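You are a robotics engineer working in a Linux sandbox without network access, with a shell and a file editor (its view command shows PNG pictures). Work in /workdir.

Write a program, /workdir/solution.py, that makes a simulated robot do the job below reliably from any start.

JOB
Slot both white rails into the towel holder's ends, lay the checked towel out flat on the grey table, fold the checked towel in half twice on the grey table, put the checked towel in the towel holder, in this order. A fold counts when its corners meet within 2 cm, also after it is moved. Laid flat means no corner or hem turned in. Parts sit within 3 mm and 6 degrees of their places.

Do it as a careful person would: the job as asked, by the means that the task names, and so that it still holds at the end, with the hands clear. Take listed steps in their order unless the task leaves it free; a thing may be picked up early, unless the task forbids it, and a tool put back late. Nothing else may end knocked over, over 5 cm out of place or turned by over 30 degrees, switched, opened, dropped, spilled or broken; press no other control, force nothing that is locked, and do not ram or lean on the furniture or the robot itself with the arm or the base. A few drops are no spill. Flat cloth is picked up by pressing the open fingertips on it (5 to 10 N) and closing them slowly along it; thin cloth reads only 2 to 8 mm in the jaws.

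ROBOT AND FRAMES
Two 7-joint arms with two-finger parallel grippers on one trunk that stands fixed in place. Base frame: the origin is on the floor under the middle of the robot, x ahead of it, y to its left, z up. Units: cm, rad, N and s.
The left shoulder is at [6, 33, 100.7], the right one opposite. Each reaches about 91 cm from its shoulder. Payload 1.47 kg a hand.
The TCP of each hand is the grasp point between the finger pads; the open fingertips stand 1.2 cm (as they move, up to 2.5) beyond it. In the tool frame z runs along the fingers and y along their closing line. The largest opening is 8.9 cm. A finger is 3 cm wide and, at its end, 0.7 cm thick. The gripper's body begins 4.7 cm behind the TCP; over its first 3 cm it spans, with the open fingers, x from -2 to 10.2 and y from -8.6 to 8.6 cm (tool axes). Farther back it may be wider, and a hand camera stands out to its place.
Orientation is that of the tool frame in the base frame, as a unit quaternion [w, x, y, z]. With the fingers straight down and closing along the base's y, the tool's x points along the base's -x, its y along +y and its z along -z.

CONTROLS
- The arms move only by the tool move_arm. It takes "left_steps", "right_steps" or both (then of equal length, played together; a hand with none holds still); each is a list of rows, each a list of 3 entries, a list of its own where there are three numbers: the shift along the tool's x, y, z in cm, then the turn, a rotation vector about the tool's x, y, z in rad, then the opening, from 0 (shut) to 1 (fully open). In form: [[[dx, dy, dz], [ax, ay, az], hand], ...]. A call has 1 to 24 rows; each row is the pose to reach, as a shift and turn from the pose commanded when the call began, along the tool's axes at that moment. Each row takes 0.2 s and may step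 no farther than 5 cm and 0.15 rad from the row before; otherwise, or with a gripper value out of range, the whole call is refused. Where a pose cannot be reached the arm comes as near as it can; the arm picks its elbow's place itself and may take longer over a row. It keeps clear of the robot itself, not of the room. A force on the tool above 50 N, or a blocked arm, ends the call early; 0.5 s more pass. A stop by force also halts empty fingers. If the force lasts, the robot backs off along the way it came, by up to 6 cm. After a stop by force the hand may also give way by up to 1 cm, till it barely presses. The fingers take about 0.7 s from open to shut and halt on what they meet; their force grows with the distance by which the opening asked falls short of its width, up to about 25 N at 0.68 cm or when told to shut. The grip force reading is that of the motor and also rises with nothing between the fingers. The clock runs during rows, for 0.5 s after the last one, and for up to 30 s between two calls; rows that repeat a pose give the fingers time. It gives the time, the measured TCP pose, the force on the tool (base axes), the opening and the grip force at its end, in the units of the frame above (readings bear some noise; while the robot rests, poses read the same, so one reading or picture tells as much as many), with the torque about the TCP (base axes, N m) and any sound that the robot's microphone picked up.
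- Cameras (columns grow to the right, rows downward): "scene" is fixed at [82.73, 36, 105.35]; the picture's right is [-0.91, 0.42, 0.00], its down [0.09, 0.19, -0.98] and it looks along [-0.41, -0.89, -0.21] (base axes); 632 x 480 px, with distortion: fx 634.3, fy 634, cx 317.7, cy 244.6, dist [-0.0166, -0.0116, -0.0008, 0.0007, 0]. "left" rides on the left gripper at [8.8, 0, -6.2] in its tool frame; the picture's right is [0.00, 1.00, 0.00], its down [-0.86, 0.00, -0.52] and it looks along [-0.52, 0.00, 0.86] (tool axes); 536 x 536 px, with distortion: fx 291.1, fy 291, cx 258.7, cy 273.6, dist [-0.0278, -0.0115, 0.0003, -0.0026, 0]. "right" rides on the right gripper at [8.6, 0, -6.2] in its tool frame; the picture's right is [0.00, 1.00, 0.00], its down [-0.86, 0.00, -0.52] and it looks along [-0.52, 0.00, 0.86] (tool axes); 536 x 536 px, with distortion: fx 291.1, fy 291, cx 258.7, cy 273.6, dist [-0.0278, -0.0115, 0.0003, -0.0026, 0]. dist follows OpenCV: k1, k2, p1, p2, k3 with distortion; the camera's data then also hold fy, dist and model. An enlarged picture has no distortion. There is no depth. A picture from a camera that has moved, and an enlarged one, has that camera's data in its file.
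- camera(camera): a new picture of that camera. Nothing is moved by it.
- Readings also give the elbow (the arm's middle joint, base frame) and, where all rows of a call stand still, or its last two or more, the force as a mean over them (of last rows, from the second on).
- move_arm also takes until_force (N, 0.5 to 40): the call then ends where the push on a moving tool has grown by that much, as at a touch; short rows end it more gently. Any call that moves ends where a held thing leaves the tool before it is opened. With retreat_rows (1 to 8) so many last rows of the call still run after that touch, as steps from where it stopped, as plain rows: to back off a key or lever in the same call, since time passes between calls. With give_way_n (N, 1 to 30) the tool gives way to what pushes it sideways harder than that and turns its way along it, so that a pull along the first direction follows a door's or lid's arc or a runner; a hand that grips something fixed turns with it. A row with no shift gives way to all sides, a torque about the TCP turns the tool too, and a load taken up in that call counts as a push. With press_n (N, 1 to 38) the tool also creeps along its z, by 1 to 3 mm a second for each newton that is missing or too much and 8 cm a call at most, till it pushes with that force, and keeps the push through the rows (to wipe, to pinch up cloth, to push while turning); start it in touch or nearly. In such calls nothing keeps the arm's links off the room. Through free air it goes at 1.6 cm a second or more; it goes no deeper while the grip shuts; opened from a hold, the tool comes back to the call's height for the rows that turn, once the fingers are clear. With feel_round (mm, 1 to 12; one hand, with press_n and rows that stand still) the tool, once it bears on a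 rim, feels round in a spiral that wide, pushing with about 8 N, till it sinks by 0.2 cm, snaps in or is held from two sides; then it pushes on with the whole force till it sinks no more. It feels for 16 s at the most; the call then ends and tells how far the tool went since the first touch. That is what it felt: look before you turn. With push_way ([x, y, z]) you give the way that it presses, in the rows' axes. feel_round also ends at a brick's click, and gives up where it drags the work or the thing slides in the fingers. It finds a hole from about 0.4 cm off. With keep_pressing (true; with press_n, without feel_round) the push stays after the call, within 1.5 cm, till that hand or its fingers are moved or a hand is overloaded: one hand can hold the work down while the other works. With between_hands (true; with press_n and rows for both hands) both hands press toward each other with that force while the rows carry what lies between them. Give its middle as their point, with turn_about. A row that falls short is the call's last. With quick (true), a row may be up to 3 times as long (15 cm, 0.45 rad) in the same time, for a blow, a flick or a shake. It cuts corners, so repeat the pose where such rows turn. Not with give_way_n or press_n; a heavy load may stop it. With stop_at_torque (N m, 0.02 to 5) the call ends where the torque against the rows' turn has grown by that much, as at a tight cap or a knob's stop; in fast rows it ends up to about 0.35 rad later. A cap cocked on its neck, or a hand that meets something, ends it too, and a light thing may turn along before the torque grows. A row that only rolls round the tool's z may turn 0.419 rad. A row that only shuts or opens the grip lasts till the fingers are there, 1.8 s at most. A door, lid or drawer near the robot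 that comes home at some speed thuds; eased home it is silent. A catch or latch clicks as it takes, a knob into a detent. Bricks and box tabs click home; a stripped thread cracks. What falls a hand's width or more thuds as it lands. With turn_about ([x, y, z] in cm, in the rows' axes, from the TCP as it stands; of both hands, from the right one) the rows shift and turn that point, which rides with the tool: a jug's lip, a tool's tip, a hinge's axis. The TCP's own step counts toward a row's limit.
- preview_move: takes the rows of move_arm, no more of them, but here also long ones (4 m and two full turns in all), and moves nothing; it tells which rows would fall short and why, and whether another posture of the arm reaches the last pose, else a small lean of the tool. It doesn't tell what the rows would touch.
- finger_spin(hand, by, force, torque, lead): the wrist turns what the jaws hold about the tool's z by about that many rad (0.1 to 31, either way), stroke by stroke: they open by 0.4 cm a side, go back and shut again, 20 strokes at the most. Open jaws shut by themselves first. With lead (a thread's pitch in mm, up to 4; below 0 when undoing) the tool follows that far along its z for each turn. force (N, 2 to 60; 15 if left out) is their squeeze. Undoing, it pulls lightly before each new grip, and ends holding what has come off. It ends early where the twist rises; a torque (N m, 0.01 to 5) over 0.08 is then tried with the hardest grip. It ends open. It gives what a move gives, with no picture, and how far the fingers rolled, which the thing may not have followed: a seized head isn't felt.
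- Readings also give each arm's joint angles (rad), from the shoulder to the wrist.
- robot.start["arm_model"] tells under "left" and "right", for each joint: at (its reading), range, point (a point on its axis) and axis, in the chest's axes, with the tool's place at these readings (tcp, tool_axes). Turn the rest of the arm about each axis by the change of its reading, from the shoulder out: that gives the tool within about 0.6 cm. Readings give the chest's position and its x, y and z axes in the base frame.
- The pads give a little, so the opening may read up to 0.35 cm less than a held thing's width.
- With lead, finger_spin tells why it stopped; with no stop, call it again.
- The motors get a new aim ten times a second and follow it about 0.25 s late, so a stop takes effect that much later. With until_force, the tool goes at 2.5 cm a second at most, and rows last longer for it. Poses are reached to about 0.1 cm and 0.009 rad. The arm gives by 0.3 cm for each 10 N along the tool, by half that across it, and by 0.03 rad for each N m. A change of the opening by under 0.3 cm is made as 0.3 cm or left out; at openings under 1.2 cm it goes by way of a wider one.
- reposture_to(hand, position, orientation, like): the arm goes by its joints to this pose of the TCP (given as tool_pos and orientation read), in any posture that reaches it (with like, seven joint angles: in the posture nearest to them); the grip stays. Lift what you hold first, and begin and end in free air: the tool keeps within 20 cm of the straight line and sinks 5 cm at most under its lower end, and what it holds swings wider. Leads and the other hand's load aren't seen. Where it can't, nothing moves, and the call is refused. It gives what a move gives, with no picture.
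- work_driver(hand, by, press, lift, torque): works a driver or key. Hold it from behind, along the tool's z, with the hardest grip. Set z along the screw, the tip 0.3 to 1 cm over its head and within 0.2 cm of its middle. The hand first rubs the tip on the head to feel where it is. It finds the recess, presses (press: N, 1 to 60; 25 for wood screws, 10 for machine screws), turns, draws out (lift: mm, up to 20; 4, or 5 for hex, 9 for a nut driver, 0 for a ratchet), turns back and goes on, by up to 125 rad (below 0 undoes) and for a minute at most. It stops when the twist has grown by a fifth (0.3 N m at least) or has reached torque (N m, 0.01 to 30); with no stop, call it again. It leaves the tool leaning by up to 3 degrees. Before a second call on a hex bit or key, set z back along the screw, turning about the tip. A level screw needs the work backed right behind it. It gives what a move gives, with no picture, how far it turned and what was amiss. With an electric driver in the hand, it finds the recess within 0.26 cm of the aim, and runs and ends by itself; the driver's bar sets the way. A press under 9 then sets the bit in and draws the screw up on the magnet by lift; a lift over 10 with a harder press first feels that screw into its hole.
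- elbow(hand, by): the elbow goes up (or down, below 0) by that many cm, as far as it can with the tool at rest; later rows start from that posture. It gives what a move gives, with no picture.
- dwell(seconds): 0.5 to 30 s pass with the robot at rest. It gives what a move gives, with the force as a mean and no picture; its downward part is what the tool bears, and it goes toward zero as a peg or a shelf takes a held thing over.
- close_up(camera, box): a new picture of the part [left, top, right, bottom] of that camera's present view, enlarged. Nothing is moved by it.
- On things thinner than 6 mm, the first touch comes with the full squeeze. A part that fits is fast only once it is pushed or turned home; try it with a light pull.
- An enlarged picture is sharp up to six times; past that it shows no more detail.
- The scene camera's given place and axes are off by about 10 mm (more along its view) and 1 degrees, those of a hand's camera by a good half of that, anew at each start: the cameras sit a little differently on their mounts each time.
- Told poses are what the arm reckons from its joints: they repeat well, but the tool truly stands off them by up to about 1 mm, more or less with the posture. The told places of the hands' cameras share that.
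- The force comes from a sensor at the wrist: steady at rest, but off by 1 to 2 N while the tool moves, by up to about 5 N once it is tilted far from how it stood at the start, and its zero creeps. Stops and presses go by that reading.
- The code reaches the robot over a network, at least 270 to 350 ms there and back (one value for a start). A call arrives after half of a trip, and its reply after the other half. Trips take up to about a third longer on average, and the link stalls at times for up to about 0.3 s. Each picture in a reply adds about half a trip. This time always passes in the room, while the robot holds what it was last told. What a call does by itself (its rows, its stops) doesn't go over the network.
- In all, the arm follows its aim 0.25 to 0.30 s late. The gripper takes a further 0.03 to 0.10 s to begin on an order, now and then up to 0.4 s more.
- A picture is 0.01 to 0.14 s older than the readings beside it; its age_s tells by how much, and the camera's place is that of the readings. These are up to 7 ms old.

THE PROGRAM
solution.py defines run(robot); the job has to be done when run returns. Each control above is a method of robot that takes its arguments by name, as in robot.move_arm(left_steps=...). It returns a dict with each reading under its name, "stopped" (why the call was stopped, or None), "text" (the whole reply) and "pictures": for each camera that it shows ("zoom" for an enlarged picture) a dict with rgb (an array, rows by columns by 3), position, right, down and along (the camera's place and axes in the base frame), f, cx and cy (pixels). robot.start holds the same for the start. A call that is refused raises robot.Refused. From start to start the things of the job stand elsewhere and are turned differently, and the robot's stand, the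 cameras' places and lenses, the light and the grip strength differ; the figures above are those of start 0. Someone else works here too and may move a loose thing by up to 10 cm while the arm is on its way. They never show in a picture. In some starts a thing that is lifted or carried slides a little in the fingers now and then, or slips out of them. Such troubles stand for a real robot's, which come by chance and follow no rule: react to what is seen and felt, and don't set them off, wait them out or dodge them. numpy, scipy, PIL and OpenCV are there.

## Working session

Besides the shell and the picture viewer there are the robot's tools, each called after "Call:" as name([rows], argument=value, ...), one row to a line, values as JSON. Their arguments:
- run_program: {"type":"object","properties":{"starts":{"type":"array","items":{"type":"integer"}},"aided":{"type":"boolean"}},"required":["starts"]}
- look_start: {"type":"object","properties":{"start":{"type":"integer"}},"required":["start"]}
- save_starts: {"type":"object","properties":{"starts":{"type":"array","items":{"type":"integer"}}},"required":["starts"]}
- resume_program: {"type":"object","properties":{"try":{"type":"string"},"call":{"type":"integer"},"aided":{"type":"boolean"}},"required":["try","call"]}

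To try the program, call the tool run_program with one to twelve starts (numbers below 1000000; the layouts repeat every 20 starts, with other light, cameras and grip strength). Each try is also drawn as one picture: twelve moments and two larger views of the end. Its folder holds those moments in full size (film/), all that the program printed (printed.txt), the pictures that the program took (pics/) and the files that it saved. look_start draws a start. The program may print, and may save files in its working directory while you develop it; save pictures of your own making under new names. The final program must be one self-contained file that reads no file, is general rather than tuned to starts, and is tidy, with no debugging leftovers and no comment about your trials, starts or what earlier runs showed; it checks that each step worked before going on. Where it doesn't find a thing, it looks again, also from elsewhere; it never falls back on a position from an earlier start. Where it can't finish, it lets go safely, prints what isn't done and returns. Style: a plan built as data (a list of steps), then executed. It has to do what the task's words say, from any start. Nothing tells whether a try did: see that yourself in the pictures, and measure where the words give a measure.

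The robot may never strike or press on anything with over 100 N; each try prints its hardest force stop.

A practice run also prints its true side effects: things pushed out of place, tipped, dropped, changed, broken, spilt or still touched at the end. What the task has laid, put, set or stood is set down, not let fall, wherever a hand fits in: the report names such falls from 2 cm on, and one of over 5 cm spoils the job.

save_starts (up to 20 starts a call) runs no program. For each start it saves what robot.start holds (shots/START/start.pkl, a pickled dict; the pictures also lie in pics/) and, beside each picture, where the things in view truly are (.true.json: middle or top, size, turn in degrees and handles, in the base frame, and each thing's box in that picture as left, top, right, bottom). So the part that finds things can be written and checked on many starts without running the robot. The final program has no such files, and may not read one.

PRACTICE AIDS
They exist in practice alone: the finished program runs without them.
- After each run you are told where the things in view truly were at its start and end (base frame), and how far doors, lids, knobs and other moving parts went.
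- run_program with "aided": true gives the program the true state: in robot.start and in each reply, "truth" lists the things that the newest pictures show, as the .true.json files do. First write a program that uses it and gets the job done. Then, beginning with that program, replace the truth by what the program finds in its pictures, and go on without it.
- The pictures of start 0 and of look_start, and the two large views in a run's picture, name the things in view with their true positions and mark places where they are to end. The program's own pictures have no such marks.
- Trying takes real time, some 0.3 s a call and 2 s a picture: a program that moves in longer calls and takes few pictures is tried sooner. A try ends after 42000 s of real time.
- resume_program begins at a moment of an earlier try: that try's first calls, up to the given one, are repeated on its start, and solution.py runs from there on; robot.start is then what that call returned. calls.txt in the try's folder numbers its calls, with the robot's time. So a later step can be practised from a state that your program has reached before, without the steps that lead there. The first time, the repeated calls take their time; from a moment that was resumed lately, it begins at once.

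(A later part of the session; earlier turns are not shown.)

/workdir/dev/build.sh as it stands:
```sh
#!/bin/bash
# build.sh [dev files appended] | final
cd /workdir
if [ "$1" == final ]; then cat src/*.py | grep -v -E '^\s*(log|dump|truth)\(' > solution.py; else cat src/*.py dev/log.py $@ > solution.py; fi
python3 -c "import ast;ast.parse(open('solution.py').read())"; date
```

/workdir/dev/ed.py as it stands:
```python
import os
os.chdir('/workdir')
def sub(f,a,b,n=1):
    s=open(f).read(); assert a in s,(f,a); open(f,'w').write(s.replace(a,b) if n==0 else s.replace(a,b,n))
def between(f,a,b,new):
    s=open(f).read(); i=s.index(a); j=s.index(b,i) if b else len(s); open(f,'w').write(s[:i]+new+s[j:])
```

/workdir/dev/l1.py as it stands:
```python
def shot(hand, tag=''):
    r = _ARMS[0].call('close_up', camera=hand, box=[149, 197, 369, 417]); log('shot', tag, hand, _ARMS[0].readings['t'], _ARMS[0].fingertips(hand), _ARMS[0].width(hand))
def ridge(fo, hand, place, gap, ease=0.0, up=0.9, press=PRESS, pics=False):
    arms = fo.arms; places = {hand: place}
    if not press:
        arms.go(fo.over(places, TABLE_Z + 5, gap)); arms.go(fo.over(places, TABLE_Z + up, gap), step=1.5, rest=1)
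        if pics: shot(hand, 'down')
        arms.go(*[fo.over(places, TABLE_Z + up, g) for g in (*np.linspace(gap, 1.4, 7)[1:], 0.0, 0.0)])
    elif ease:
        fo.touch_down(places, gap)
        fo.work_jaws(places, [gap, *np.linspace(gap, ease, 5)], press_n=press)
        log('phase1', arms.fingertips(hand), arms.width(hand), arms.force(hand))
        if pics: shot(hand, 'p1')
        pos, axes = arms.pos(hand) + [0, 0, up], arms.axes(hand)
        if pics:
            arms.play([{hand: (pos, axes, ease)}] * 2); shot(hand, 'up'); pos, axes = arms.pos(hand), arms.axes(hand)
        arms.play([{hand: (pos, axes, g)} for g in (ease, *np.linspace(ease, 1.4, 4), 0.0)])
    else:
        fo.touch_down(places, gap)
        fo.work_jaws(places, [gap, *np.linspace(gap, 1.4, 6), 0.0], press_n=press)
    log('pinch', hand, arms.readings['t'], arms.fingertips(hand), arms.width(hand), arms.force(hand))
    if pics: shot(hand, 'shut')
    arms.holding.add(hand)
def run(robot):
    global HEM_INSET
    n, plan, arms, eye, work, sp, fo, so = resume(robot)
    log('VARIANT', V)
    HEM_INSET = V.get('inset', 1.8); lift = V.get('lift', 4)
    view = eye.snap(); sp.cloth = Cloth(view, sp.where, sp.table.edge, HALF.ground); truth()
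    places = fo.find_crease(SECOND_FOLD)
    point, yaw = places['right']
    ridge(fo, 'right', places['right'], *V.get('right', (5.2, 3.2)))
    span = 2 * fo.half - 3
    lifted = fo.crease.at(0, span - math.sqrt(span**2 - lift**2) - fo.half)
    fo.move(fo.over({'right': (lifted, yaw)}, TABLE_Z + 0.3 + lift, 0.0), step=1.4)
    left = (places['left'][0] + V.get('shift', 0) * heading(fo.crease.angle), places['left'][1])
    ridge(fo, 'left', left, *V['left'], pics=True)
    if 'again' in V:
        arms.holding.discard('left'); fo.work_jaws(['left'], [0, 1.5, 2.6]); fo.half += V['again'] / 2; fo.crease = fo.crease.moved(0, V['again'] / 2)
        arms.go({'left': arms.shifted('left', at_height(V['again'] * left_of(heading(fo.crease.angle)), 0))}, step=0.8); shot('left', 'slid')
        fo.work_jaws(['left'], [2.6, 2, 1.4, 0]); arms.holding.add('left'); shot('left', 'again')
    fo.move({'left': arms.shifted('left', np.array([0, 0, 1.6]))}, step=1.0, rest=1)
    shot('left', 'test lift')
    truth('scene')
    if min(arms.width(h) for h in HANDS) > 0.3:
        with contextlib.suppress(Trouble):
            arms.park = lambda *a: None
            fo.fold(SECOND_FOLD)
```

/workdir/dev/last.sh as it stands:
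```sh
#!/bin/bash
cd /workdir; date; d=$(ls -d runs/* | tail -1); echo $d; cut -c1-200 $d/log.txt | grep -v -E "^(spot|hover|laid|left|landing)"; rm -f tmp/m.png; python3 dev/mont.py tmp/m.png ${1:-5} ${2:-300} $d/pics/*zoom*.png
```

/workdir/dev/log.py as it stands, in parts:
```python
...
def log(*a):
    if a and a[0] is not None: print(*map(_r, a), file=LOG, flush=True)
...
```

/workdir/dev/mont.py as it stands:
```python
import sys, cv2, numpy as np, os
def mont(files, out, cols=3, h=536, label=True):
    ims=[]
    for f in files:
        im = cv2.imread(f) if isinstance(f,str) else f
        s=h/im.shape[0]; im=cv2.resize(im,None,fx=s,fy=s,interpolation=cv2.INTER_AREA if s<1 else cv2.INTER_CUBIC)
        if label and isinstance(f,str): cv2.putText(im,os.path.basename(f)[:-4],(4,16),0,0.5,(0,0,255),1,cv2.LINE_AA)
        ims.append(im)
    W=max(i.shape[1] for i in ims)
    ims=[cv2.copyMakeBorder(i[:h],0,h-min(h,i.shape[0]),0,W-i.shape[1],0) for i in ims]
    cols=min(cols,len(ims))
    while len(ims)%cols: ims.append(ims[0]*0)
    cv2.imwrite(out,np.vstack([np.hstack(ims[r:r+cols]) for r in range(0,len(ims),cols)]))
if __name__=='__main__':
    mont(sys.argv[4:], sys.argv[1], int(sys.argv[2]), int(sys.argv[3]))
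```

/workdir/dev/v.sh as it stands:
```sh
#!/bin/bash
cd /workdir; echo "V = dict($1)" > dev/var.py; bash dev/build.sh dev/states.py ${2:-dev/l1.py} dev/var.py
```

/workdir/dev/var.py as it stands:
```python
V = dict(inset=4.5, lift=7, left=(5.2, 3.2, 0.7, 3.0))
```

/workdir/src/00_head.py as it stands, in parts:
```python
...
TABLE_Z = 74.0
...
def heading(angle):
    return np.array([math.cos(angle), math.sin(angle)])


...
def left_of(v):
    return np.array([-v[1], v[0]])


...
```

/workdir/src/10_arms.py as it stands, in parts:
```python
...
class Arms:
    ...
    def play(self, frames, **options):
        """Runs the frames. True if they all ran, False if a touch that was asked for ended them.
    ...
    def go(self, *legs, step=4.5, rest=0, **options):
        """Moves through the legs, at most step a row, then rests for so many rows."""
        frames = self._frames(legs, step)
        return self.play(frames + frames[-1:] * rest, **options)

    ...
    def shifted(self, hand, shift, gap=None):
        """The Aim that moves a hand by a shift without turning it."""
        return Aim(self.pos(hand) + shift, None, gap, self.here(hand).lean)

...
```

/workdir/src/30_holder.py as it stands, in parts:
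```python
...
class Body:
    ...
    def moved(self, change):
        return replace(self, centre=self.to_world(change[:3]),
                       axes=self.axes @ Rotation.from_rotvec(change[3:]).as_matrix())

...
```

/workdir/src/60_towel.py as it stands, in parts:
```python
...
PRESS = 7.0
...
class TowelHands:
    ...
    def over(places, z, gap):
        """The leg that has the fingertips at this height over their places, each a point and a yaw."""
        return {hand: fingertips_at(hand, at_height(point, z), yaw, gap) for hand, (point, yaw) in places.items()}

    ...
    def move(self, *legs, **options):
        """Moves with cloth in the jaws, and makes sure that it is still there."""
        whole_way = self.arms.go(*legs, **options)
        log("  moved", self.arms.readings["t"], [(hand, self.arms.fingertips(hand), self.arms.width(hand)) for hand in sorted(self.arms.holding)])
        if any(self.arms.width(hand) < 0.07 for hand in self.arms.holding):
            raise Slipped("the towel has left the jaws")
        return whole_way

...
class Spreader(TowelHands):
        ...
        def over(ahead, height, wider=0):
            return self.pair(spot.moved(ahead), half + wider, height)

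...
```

```bash
cd /workdir; bash dev/last.sh 4 380
```

```text
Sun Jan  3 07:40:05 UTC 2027
runs/088_start288
VARIANT {'inset': 4.5, 'lift': 7, 'left': (5.2, 3.2, 0.7, 3.0)}
   TRUTH [[5.6, -16.3, 0.3], [-5.4, 15.3, 0.3], [-5.8, 16.3, 0.1], [5.5, -15.2, 0.1]] [62.88 15.93] 0.52 76.2 pairs [ 1.1  1.1 33.5 33.5 34.5 32.4]
crease [50.44 11.2 ] -70.31 skew -0.34
phase1 [42.15  8.28 74.38] 3.28 [ 0.4 -0.8  6.9]
pinch right 505.6 [42.    8.18 74.61] 0.52 [ 0.  -0.4 -0.1]
  moved 507.5 [['right', array([43.56,  8.73, 81.29]), 0.52]]
phase1 [58.96 14.17 74.35] 3.16 [-1.1 -0.2  4.3]
shot p1 left 516.5 [58.96 14.17 74.35] 3.16
shot up left 518.4 [58.85 14.28 74.84] 3.12
pinch left 531.0 [58.9  14.23 74.81] 0.68 [0.8 0.  2.7]
shot shut left 531.0 [58.9  14.23 74.81] 0.68
  moved 533.7 [['left', array([58.85, 14.24, 76.34]), 0.36], ['right', array([43.57,  8.73, 81.31]), 0.52]]
shot test lift left 533.7 [58.85 14.24 76.34] 0.36
   TRUTH [[4.7, -12.6, 0.3], [-4.3, 11.9, 0.3], [-4.9, 13.2, 0.1], [4.6, -12.6, 0.1]] [61.83 15.47] 0.38 82.4 pairs [ 0.2  1.4 26.1 27.5 27.5 26.1]
  moved 538.5 [['left', array([58.79, 14.26, 93.66]), 0.33], ['right', array([42.02,  8.24, 93.75]), 0.52]]
   TRUTH [[0.8, -1.0, 5.8], [-1.0, 1.7, 6.5], [0.7, 0.2, 4.5], [-0.5, -0.8, 5.1]] [61.1  17.12] 0.08 96.8 pairs [1.5 3.  3.3 1.7 1.8 2.9]
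  moved 547.1 [['left', array([82.32, 11.62, 94.34]), 0.33], ['right', array([78.6 , -6.  , 94.26]), 0.44]]
  moved 548.4 [['left', array([81.25, 11.68, 91.52]), 0.33], ['right', array([77.52, -5.85, 91.48]), 0.44]]
   TRUTH [[1.5, -0.4, 5.8], [-1.9, -0.0, 4.1], [0.2, 0.6, 2.7], [0.1, -0.1, 4.0]] [83.58 15.53] 0.1 92.5 pairs [2.3 2.6 3.8 1.5 3.5 2. ]
   TRUTH [[-0.5, 0.4, 0.6], [-1.2, 0.2, 0.1], [1.2, 0.1, 0.1], [0.5, -0.6, 0.4]] [67.05 20.62] 0.25 77.8 pairs [1.4 2.5 1.  1.1 1.8 1.9]
```

View /workdir/tmp/m.png

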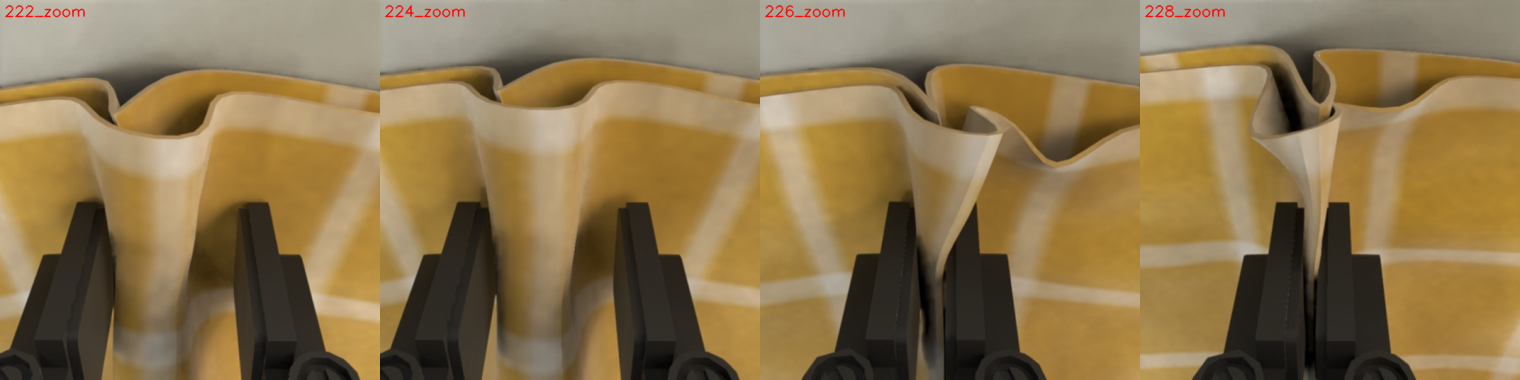

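```bash
cd /workdir; cat > tmp/e3.py <<'EOF'
from ed import *
between('dev/l1.py',"    if 'again' in V:","    fo.move({'left': arms.shifted('left', np.array([0, 0, 1.6]))}",'''    for more in V.get('again', ()):
        arms.holding.discard('left'); fo.half += more / 2; fo.crease = fo.crease.moved(0, more / 2); z = TABLE_Z + V['left'][2]; g = V['left'][0]
        new = (left[0] + more * left_of(heading(fo.crease.angle)), left[1])
        arms.go(fo.over({'left': left}, z + .1, 2), fo.over({'left': left}, z + .3, g), fo.over({'left': left}, z + 1, g), fo.over({'left': new}, z + 1, g), fo.over({'left': new}, z, g), rest=1); shot('left', 'slid')
        left = new
        arms.go(*[fo.over({'left': left}, z, k) for k in (*np.linspace(g, 1.4, 7)[1:], 0.0, 0.0)]); arms.holding.add('left'); shot('left', 'again')
''')
sub('dev/l1.py',"    fo.move(fo.over({'right': (lifted","    if lift: fo.move(fo.over({'right': (lifted")
EOF
PYTHONPATH=dev python3 tmp/e3.py; bash dev/v.sh "inset=8, lift=0, left=(4.4, 0, 0.5, 0), again=(3.2, 2.8)"
```

```text
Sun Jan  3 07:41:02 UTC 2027
```

Call:
resume_program(try="084_start288", call=167, aided=true)

```text
start 288: the program ran to its end; ended at 598 s after 34 calls; force stops 0; side effects: none; picture: runs/089_start288/film.png
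truly, at the start (base frame, cm): towel holder middle [55.4, -29.6, 76.5], turned -128.0 degrees; white rail middle [57.6, -26.7, 76.9], turned -38.0 degrees; white rail middle [53.2, -32.4, 76.9], turned -38.0 degrees; checked towel middle [61.0, -0.1, 76.3], its own corners [[51.2, -1.8, 74.1], [57.9, -9.6, 74.9], [74.2, 8.3, 74.1], [55.2, -3.6, 78.7]], 18% lying open; grey table top [73.5, -13.0, 74.0], turned 90.0 degrees; towel holder top [55.4, -29.6, 74.8], turned -128.0 degrees
truly, at the end (base frame, cm): towel holder middle [55.4, -29.6, 76.5], turned -127.0 degrees; white rail middle [43.0, -20.2, 76.9], turned 53.0 degrees; white rail middle [67.8, -39.1, 76.9], turned 53.0 degrees; checked towel middle [58.2, 9.0, 74.4], its own corners [[67.0, 19.7, 74.6], [66.4, 19.4, 74.1], [68.8, 18.4, 74.1], [67.7, 19.0, 74.5]], 27% lying open; grey table top [73.5, -13.0, 74.0], turned 90.0 degrees; towel holder top [55.4, -29.6, 74.8], turned -127.0 degrees; laundry tub middle [87.6, 36.0, 78.2], turned -78.0 degrees
```

```bash
cd /workdir; bash dev/last.sh 4 380
```

```text
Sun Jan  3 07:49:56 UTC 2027
runs/089_start288
VARIANT {'inset': 8, 'lift': 0, 'left': (4.4, 0, 0.5, 0), 'again': (3.2, 2.8)}
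   TRUTH [[5.6, -16.3, 0.3], [-5.4, 15.3, 0.3], [-5.8, 16.3, 0.1], [5.5, -15.2, 0.1]] [62.88 15.93] 0.52 76.2 pairs [ 1.1  1.1 33.5 33.5 34.5 32.4]
crease [48.79 10.61] -70.32 skew -0.27
phase1 [42.14  8.28 74.37] 3.24 [ 0.4 -0.9  8.2]
pinch right 510.0 [41.85  8.17 74.61] 0.52 [ 0.  -0.3 -0.2]
shot down left 513.6 [56.   13.01 75.37] 4.39
pinch left 541.2 [55.93 12.99 74.95] 0.36 [ 6.1  3.  18.7]
shot shut left 541.2 [55.93 12.99 74.95] 0.36
shot slid left 544.3 [58.24 13.98 74.31] 4.56
shot again left 557.6 [58.64 14.16 74.2 ] 0.75
shot slid left 560.5 [61.15 15.19 74.39] 4.49
shot again left 569.3 [61.27 15.01 74.26] 0.68
  moved 571.4 [['left', array([61.03, 15.25, 75.41]), 0.4], ['right', array([41.85,  8.18, 74.61]), 0.56]]
shot test lift left 571.4 [61.03 15.25 75.41] 0.4
   TRUTH [[4.8, -12.5, 0.3], [-4.5, 11.6, 0.3], [-5.1, 13.2, 0.1], [4.9, -12.4, 0.1]] [64.03 16.68] 0.44 78.5 pairs [ 0.2  1.7 25.8 27.5 27.5 25.8]
  moved 576.4 [['left', array([61.33, 15.04, 93.68]), 0.4], ['right', array([41.97,  8.19, 93.74]), 0.56]]
   TRUTH [[0.6, -0.9, 6.6], [-0.5, 1.0, 6.7], [-0.5, -0.1, 4.4], [0.2, -0.1, 6.1]] [63.95 16.57] 0.06 96.8 pairs [1.  2.5 2.2 1.8 2.6 1.4]
  moved 585.1 [['left', array([82.51, 12.72, 94.36]), 0.4], ['right', array([78.24, -7.28, 94.41]), 0.48]]
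  moved 586.4 [['left', array([81.45, 12.87, 91.6 ]), 0.4], ['right', array([77.22, -7.14, 91.61]), 0.48]]
   TRUTH [[1.2, 0.7, 6.2], [-1.2, -0.2, 4.2], [-0.0, -0.5, 2.3], [0.1, -0.1, 4.4]] [82.62 15.45] 0.09 92.1 pairs [2.2 2.3 3.2 2.1 4.2 1.3]
   TRUTH [[-0.5, 0.6, 0.6], [-1.1, 0.3, 0.1], [1.3, -0.7, 0.1], [0.2, -0.1, 0.5]] [67.47 19.12] 0.27 77.4 pairs [1.  2.6 0.8 1.3 2.3 1.4]
```

View /workdir/tmp/m.png

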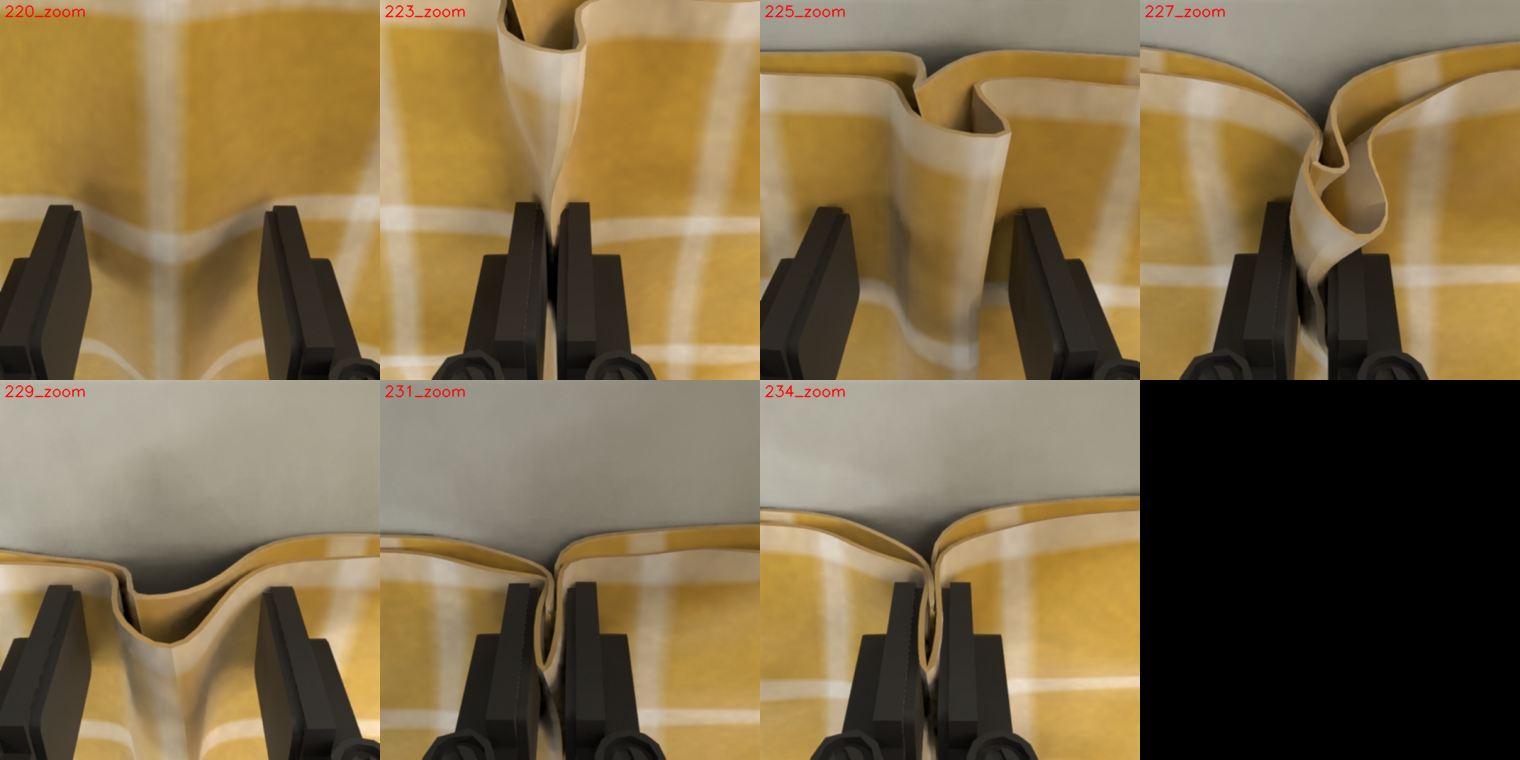

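```bash
cd /workdir; cat > dev/u10.py <<'EOF'
import glob,re,ast,numpy as np
for d in sorted(glob.glob('/workdir/runs/0[5-8]*')):
    try: L=open(d+'/log.txt').read().splitlines()
    except: continue
    out=[]; want=False
    for i,l in enumerate(L):
        if l.startswith('taut'):
            span=float(l.split()[1]); want=span>36; f=re.findall(r'\[([^\]]*)\]',l); F=[np.linalg.norm([float(x) for x in g.split()][:2]) for g in f]
        if 'TRUTH' in l:
            try: C=np.array(ast.literal_eval(l[l.index('[['):l.index(']]')+2]))
            except: continue
            if want:
                want=False; top=sorted(np.argsort(-C[:,2])[:2]); out.append('| stretch %d%d s%.1f F%.1f:'%(*top,span,np.mean(F) if F else 0))
            D=lambda a,b:np.linalg.norm(C[a]-C[b])
            if min(D(0,3),D(1,2))>46.5 and min(D(0,1),D(2,3))>32.7 and C[:,2].max()<.6: out.append('%.1f'%(D(0,2)-D(1,3)))
    if any(o[0]!='|' for o in out): print(d[14:],' '.join(out))
EOF
python3 dev/u10.py | cut -c1-170 | tail -70
```

```text
058_start190 0.3 0.3 0.3 0.3
078_start221 | stretch 02 s51.8 F3.1: 0.4
078_start231 | stretch 02 s51.8 F2.3: 0.7
078_start233 | stretch 23 s51.8 F2.9: 0.4
081_start242 | stretch 02 s52.0 F1.7: 0.2
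081_start243 | stretch 02 s52.0 F1.4: 0.3 | stretch 12 s49.7 F3.6:
081_start244 | stretch 02 s51.8 F3.6: 0.5 | stretch 02 s48.2 F5.8:
081_start250 | stretch 23 s48.9 F4.3: 0.4
081_start253 | stretch 02 s51.7 F2.8: -0.0
082_start260 | stretch 12 s50.8 F3.7: 0.8
082_start262 | stretch 02 s52.0 F1.2: 0.8
082_start266 | stretch 02 s50.5 F4.4: 0.3
082_start267 | stretch 02 s52.0 F1.3: -0.4
082_start272 | stretch 02 s49.1 F3.9: | stretch 01 s48.5 F3.8: 0.4
084_start280 | stretch 02 s50.5 F3.5: 0.5
084_start283 | stretch 02 s51.9 F2.5: 0.1 | stretch 02 s47.4 F5.8: | stretch 02 s37.6 F3.6: | stretch 01 s41.4 F3.7:
084_start287 | stretch 02 s51.8 F3.3: 0.5
084_start288 | stretch 02 s51.9 F2.6: 1.2 | stretch 23 s39.7 F2.7: | stretch 13 s44.3 F3.2:
084_start297 | stretch 02 s51.0 F4.0: 0.9 | stretch 13 s39.7 F4.2:
```

```bash
cd /workdir; sed -i 's/>46.5 and/>45.8 and/; s/>32.7 and C\[:,2\].max()<.6/>32.5 and C[:,2].max()<.8/; s#runs/0\[5-8\]\*#runs/0*#' dev/u10.py; sed -i "s/out.append('%.1f'%(D(0,2)-D(1,3)))/out.append('%.1f'%(D(0,2)-D(1,3))+'[%.1f %.1f %.1f %.1f]'%(D(0,3),D(1,2),D(0,1),D(2,3)))/" dev/u10.py; python3 dev/u10.py | cut -c1-190 | tail -62
```

```text
039_start108 | stretch 02 s43.0 F3.2: | stretch 02 s49.4 F3.3: -0.7[46.6 46.9 33.0 32.6]
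058_start190 0.3[47.5 47.6 32.9 33.3] 0.3[47.4 47.5 33.1 33.3] 0.3[47.4 47.5 33.1 33.3] 0.3[47.4 47.5 33.1 33.3]
059_start200 | stretch 02 s51.4 F2.9: 0.3[47.5 47.6 32.5 33.3]
059_start202 | stretch 02 s51.8 F2.2: 0.1[47.5 47.5 32.7 33.3]
059_start206 | stretch 23 s52.0 F1.2: 0.9[47.3 47.4 32.5 32.9]
059_start214 | stretch 02 s51.9 F1.7: 0.8[46.7 46.9 32.9 32.9]
078_start221 | stretch 02 s51.8 F3.1: 0.7[46.1 46.2 32.8 33.5] 0.4[47.5 47.6 32.8 33.4]
078_start223 | stretch 02 s51.9 F1.9: 0.2[45.9 46.6 32.5 33.3]
078_start228 | stretch 02 s51.8 F2.2: 0.4[47.0 47.3 33.1 33.2]
078_start230 | stretch 02 s51.9 F2.7: 0.8[46.0 46.3 32.8 33.1]
078_start231 | stretch 02 s51.8 F2.3: 0.7[47.6 47.4 32.7 33.1]
078_start233 | stretch 23 s51.8 F2.9: 0.8[45.8 47.2 33.0 33.6] 0.4[46.9 47.4 33.2 33.3]
081_start242 | stretch 02 s52.0 F1.7: 0.2[46.9 47.2 33.2 33.3]
081_start243 | stretch 02 s52.0 F1.4: 0.3[46.6 47.3 33.3 33.0] | stretch 12 s49.7 F3.6:
081_start244 | stretch 02 s51.8 F3.6: 0.5[47.0 47.5 33.4 33.4] | stretch 02 s48.2 F5.8:
081_start245 | stretch 02 s51.8 F2.3: 0.3[47.5 47.4 33.2 33.6]
081_start247 | stretch 12 s51.9 F2.7: 0.2[46.3 47.6 33.1 33.2]
081_start250 | stretch 23 s48.9 F4.3: 0.4[47.0 47.5 33.4 33.1]
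081_start253 | stretch 02 s51.7 F2.8: -0.0[47.3 47.4 33.7 33.1]
082_start260 | stretch 12 s50.8 F3.7: 0.8[47.2 47.5 33.2 33.2]
082_start262 | stretch 02 s52.0 F1.2: 0.8[47.1 47.1 33.1 33.0]
082_start265 | stretch 02 s50.1 F3.8: | stretch 03 s49.6 F3.9: 0.6[47.2 47.3 33.3 32.8]
082_start266 | stretch 02 s50.5 F4.4: 0.2[45.8 46.3 33.0 33.0] 0.3[47.3 47.5 33.1 32.9]
082_start267 | stretch 02 s52.0 F1.3: -0.4[47.1 47.2 33.2 33.0]
082_start272 | stretch 02 s49.1 F3.9: | stretch 01 s48.5 F3.8: 0.4[46.0 45.9 32.8 32.9] 0.4[47.1 47.4 32.9 32.8]
084_start280 | stretch 02 s50.5 F3.5: 0.5[46.8 47.4 32.7 33.4]
084_start283 | stretch 02 s51.9 F2.5: 0.1[46.8 47.6 33.2 33.2] | stretch 02 s47.4 F5.8: | stretch 02 s37.6 F3.6: | stretch 01 s41.4 F3.7:
084_start285 | stretch 02 s50.8 F3.2: -0.1[46.8 47.6 33.0 33.2] | stretch 02 s49.8 F4.2: | stretch 02 s47.9 F5.4:
084_start287 | stretch 02 s51.8 F3.3: 0.5[47.3 47.2 32.8 33.3]
084_start288 | stretch 02 s51.9 F2.6: 1.2[47.2 47.6 33.2 33.0] | stretch 23 s39.7 F2.7: | stretch 13 s44.3 F3.2:
084_start290 | stretch 02 s51.9 F1.4: -0.3[46.8 47.7 33.0 33.5] | stretch 02 s50.4 F4.0:
084_start297 | stretch 02 s51.0 F4.0: 1.7[45.8 46.5 32.5 33.3] 0.9[46.8 47.1 32.7 33.2] | stretch 13 s39.7 F4.2:
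```

```bash
cd /workdir; cat > tmp/e4.py <<'EOF'
from ed import *
sub('dev/l1.py',"press=PRESS, pics=False):","press=PRESS, reopen=None, pics=False):")
sub('dev/l1.py',"        if pics:\n            arms.play([{hand: (pos, axes, ease)}] * 2);","        first, ease = ease, reopen or ease\n        if pics:\n            arms.play([{hand: (pos, axes, g)} for g in (first, first, ease, ease)]);")
EOF
PYTHONPATH=dev python3 tmp/e4.py; bash dev/v.sh "inset=1.8, lift=4, shift=0.3, right=(4.6, 2.8), left=(4.3, 1.6, 0.95, 7, 3.2)"
```

```text
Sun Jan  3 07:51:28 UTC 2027
```

Call:
resume_program(try="084_start288", call=167, aided=true)

```text
start 288: the program ran to its end; ended at 526 s after 18 calls; force stops 0; side effects: glass towel is still touched; picture: runs/090_start288/film.png
truly, at the start (base frame, cm): towel holder middle [55.4, -29.6, 76.5], turned -128.0 degrees; white rail middle [57.6, -26.7, 76.9], turned -38.0 degrees; white rail middle [53.2, -32.4, 76.9], turned -38.0 degrees; checked towel middle [61.0, -0.1, 76.3], its own corners [[51.2, -1.8, 74.1], [57.9, -9.6, 74.9], [74.2, 8.3, 74.1], [55.2, -3.6, 78.7]], 18% lying open; grey table top [73.5, -13.0, 74.0], turned 90.0 degrees; towel holder top [55.4, -29.6, 74.8], turned -128.0 degrees
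truly, at the end (base frame, cm): towel holder middle [55.4, -29.6, 76.5], turned -127.0 degrees; white rail middle [43.0, -20.2, 76.9], turned 53.0 degrees; white rail middle [67.8, -39.1, 76.9], turned 53.0 degrees; checked towel middle [51.4, 11.7, 74.8], its own corners [[67.1, 1.0, 74.3], [56.8, 29.0, 74.4], [55.3, 30.9, 74.1], [66.9, 1.1, 74.1]], 45% lying open; grey table top [73.5, -13.0, 74.0], turned 90.0 degrees; towel holder top [55.4, -29.6, 74.8], turned -127.0 degrees; laundry tub middle [87.6, 36.0, 78.2], turned -78.0 degrees
```

```bash
cd /workdir; bash dev/last.sh 4 380
```

```text
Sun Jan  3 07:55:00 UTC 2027
runs/090_start288
VARIANT {'inset': 1.8, 'lift': 4, 'shift': 0.3, 'right': (4.6, 2.8), 'left': (4.3, 1.6, 0.95, 7, 3.2)}
   TRUTH [[5.6, -16.3, 0.3], [-5.4, 15.3, 0.3], [-5.8, 16.3, 0.1], [5.5, -15.2, 0.1]] [62.88 15.93] 0.52 76.2 pairs [ 1.1  1.1 33.5 33.5 34.5 32.4]
crease [51.71 11.65] -70.32 skew -0.27
phase1 [42.26  8.34 74.36] 2.79 [0.4 0.4 7.5]
pinch right 505.9 [42.11  8.13 74.74] 0.29 [ 0.  -0.5  0.8]
  moved 507.6 [['right', array([42.4 ,  8.36, 78.24]), 0.29]]
phase1 [61.73 14.81 74.33] 1.64 [ 0.  -0.2  7.5]
shot p1 left 516.1 [61.73 14.81 74.33] 1.64
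shot up left 518.9 [61.54 14.88 74.95] 3.16
pinch left 522.6 [61.54 14.88 74.8 ] 0.23 [-0.3 -0.5  0.7]
shot shut left 522.6 [61.54 14.88 74.8 ] 0.23
  moved 524.7 [['left', array([61.56, 14.88, 76.45]), 0.23], ['right', array([42.4 ,  8.35, 78.23]), 0.29]]
shot test lift left 524.7 [61.56 14.88 76.45] 0.23
   TRUTH [[5.6, -14.5, 0.3], [-4.7, 13.5, 0.4], [-6.2, 15.4, 0.1], [5.4, -14.4, 0.1]] [61.52 15.5 ] 0.45 79.2 pairs [ 0.3  2.4 29.8 32.  32.1 29.7]
```

View /workdir/tmp/m.png

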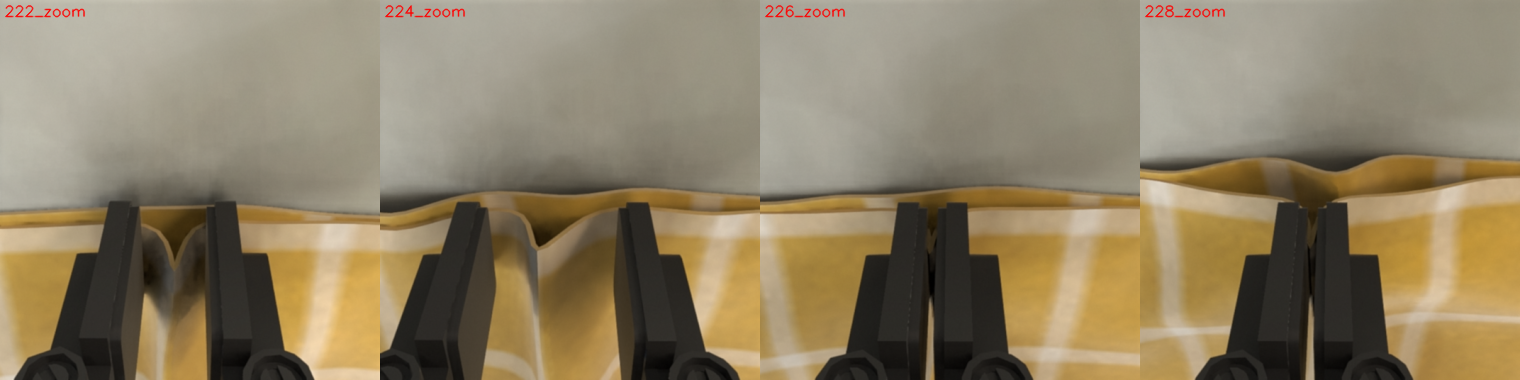

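```bash
cd /workdir; cat > dev/u11.py <<'EOF'
import glob,re,ast,numpy as np
for d in sorted(glob.glob('/workdir/runs/0[78]*')):
    try: L=open(d+'/log.txt').read().splitlines()
    except: continue
    out=[]; step=''
    for i,l in enumerate(L):
        if l.startswith('STEP'): step=l[5:].rsplit(' ',1)[0]; k=0
        if step.startswith('fold it in half') and l.startswith('  moved') and k==0:
            k=1; w=re.findall(r'\]\), (\d\.\d+)\]',l); t=L[i+1]
            z=np.array(ast.literal_eval(t[t.index('[['):t.index(']]')+2]))[:,2] if 'TRUTH' in t else ''
            out.append(('F2 ' if 'again' in step else 'F1 ')+' '.join(w)+(' %s'%z if 'again' in step else ''))
    if out: print(d[14:],' | '.join(out))
EOF
python3 dev/u11.py
```

```text
078_start220 F1 0.24 0.24
078_start221 F1 0.28 0.32 | F2 0.59 0.45 [3.8 4.1 3.4 3.5]
078_start223 F1 0.24 0.24
078_start227 F1 0.23 0.23 | F2 0.23 0.53 [4.  4.  0.1 0.3]
078_start228 F1 0.23 0.32 | F2 0.52 0.52 [3.9 4.  3.8 3.8]
078_start230 F1 0.25 0.28 | F2 0.28 0.28 [4.5 8.9 2.  5.6]
078_start231 F1 0.25 0.25 | F2 0.25 0.45 [4.  4.6 0.2 0.1]
078_start233 F1 0.32 0.27
078_start235 F1 0.24 0.24 | F2 0.72 0.53 [3.5 3.4 3.9 4.1]
081_start242 F1 0.23 0.23
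081_start243 F1 0.25 0.28 | F2 0.59 0.59 [3.6 4.  3.2 3.3]
081_start244 F1 0.25 0.31 | F2 1.29 0.56 [3.8 5.1 0.1 0.2]
081_start245 F1 0.3 0.3
081_start247 F1 0.23 0.23 | F2 0.53 0.53 [4.  4.3 3.4 3.6]
081_start250 F1 0.24 0.28 | F2 0.52 0.44 [3.9 4.8 3.5 3.6]
081_start253 F1 0.25 0.31
082_start260 F1 0.24 0.24 | F2 0.39 0.51 [4.8 6.1 3.6 4.1]
082_start262 F1 0.3 0.27
082_start265 F1 0.29 0.23
082_start266 F1 0.26 0.29 | F2 0.45 0.51 [6.  5.9 3.8 6. ]
082_start267 F1 0.24 0.24 | F2 0.51 0.37 [4.3 5.8 3.8 3.8]
082_start272 F1 0.24 0.24 | F2 0.4 0.53 [4.2 4.2 4.4 6.6]
082_start273 F1 0.25 0.29 | F2 0.47 0.58 [3.6 3.6 4.  4.4]
084_start280 F1 0.28 0.28 | F2 0.28 0.39 [4.1 5.9 0.1 0.1]
084_start282 F1 0.24 0.24 | F2 0.48 1.28 [0.1 0.1 3.9 5.7]
084_start283 F1 0.25 0.25 | F2 0.53 0.55 [3.8 3.9 3.7 3.7]
084_start285 F1 0.24 0.29
084_start286 F1 0.32 0.32
084_start287 F1 0.22 0.22 | F2 0.22 0.37 [4.1 4.4 0.2 0.2]
084_start288 F1 0.23 0.23 | F2 0.23 0.56 [4.  4.  0.1 0.1]
084_start290 F1 0.24 0.31 | F2 0.24 0.41 [4.4 4.1 0.2 0.1]
084_start294 F1 0.29 0.29 | F2 0.26 0.51 [0.2 0.1 4.1 4.3]
084_start297 F1 0.24 0.24 | F2 0.24 0.51 [4.1 4.2 0.1 0.6]
```

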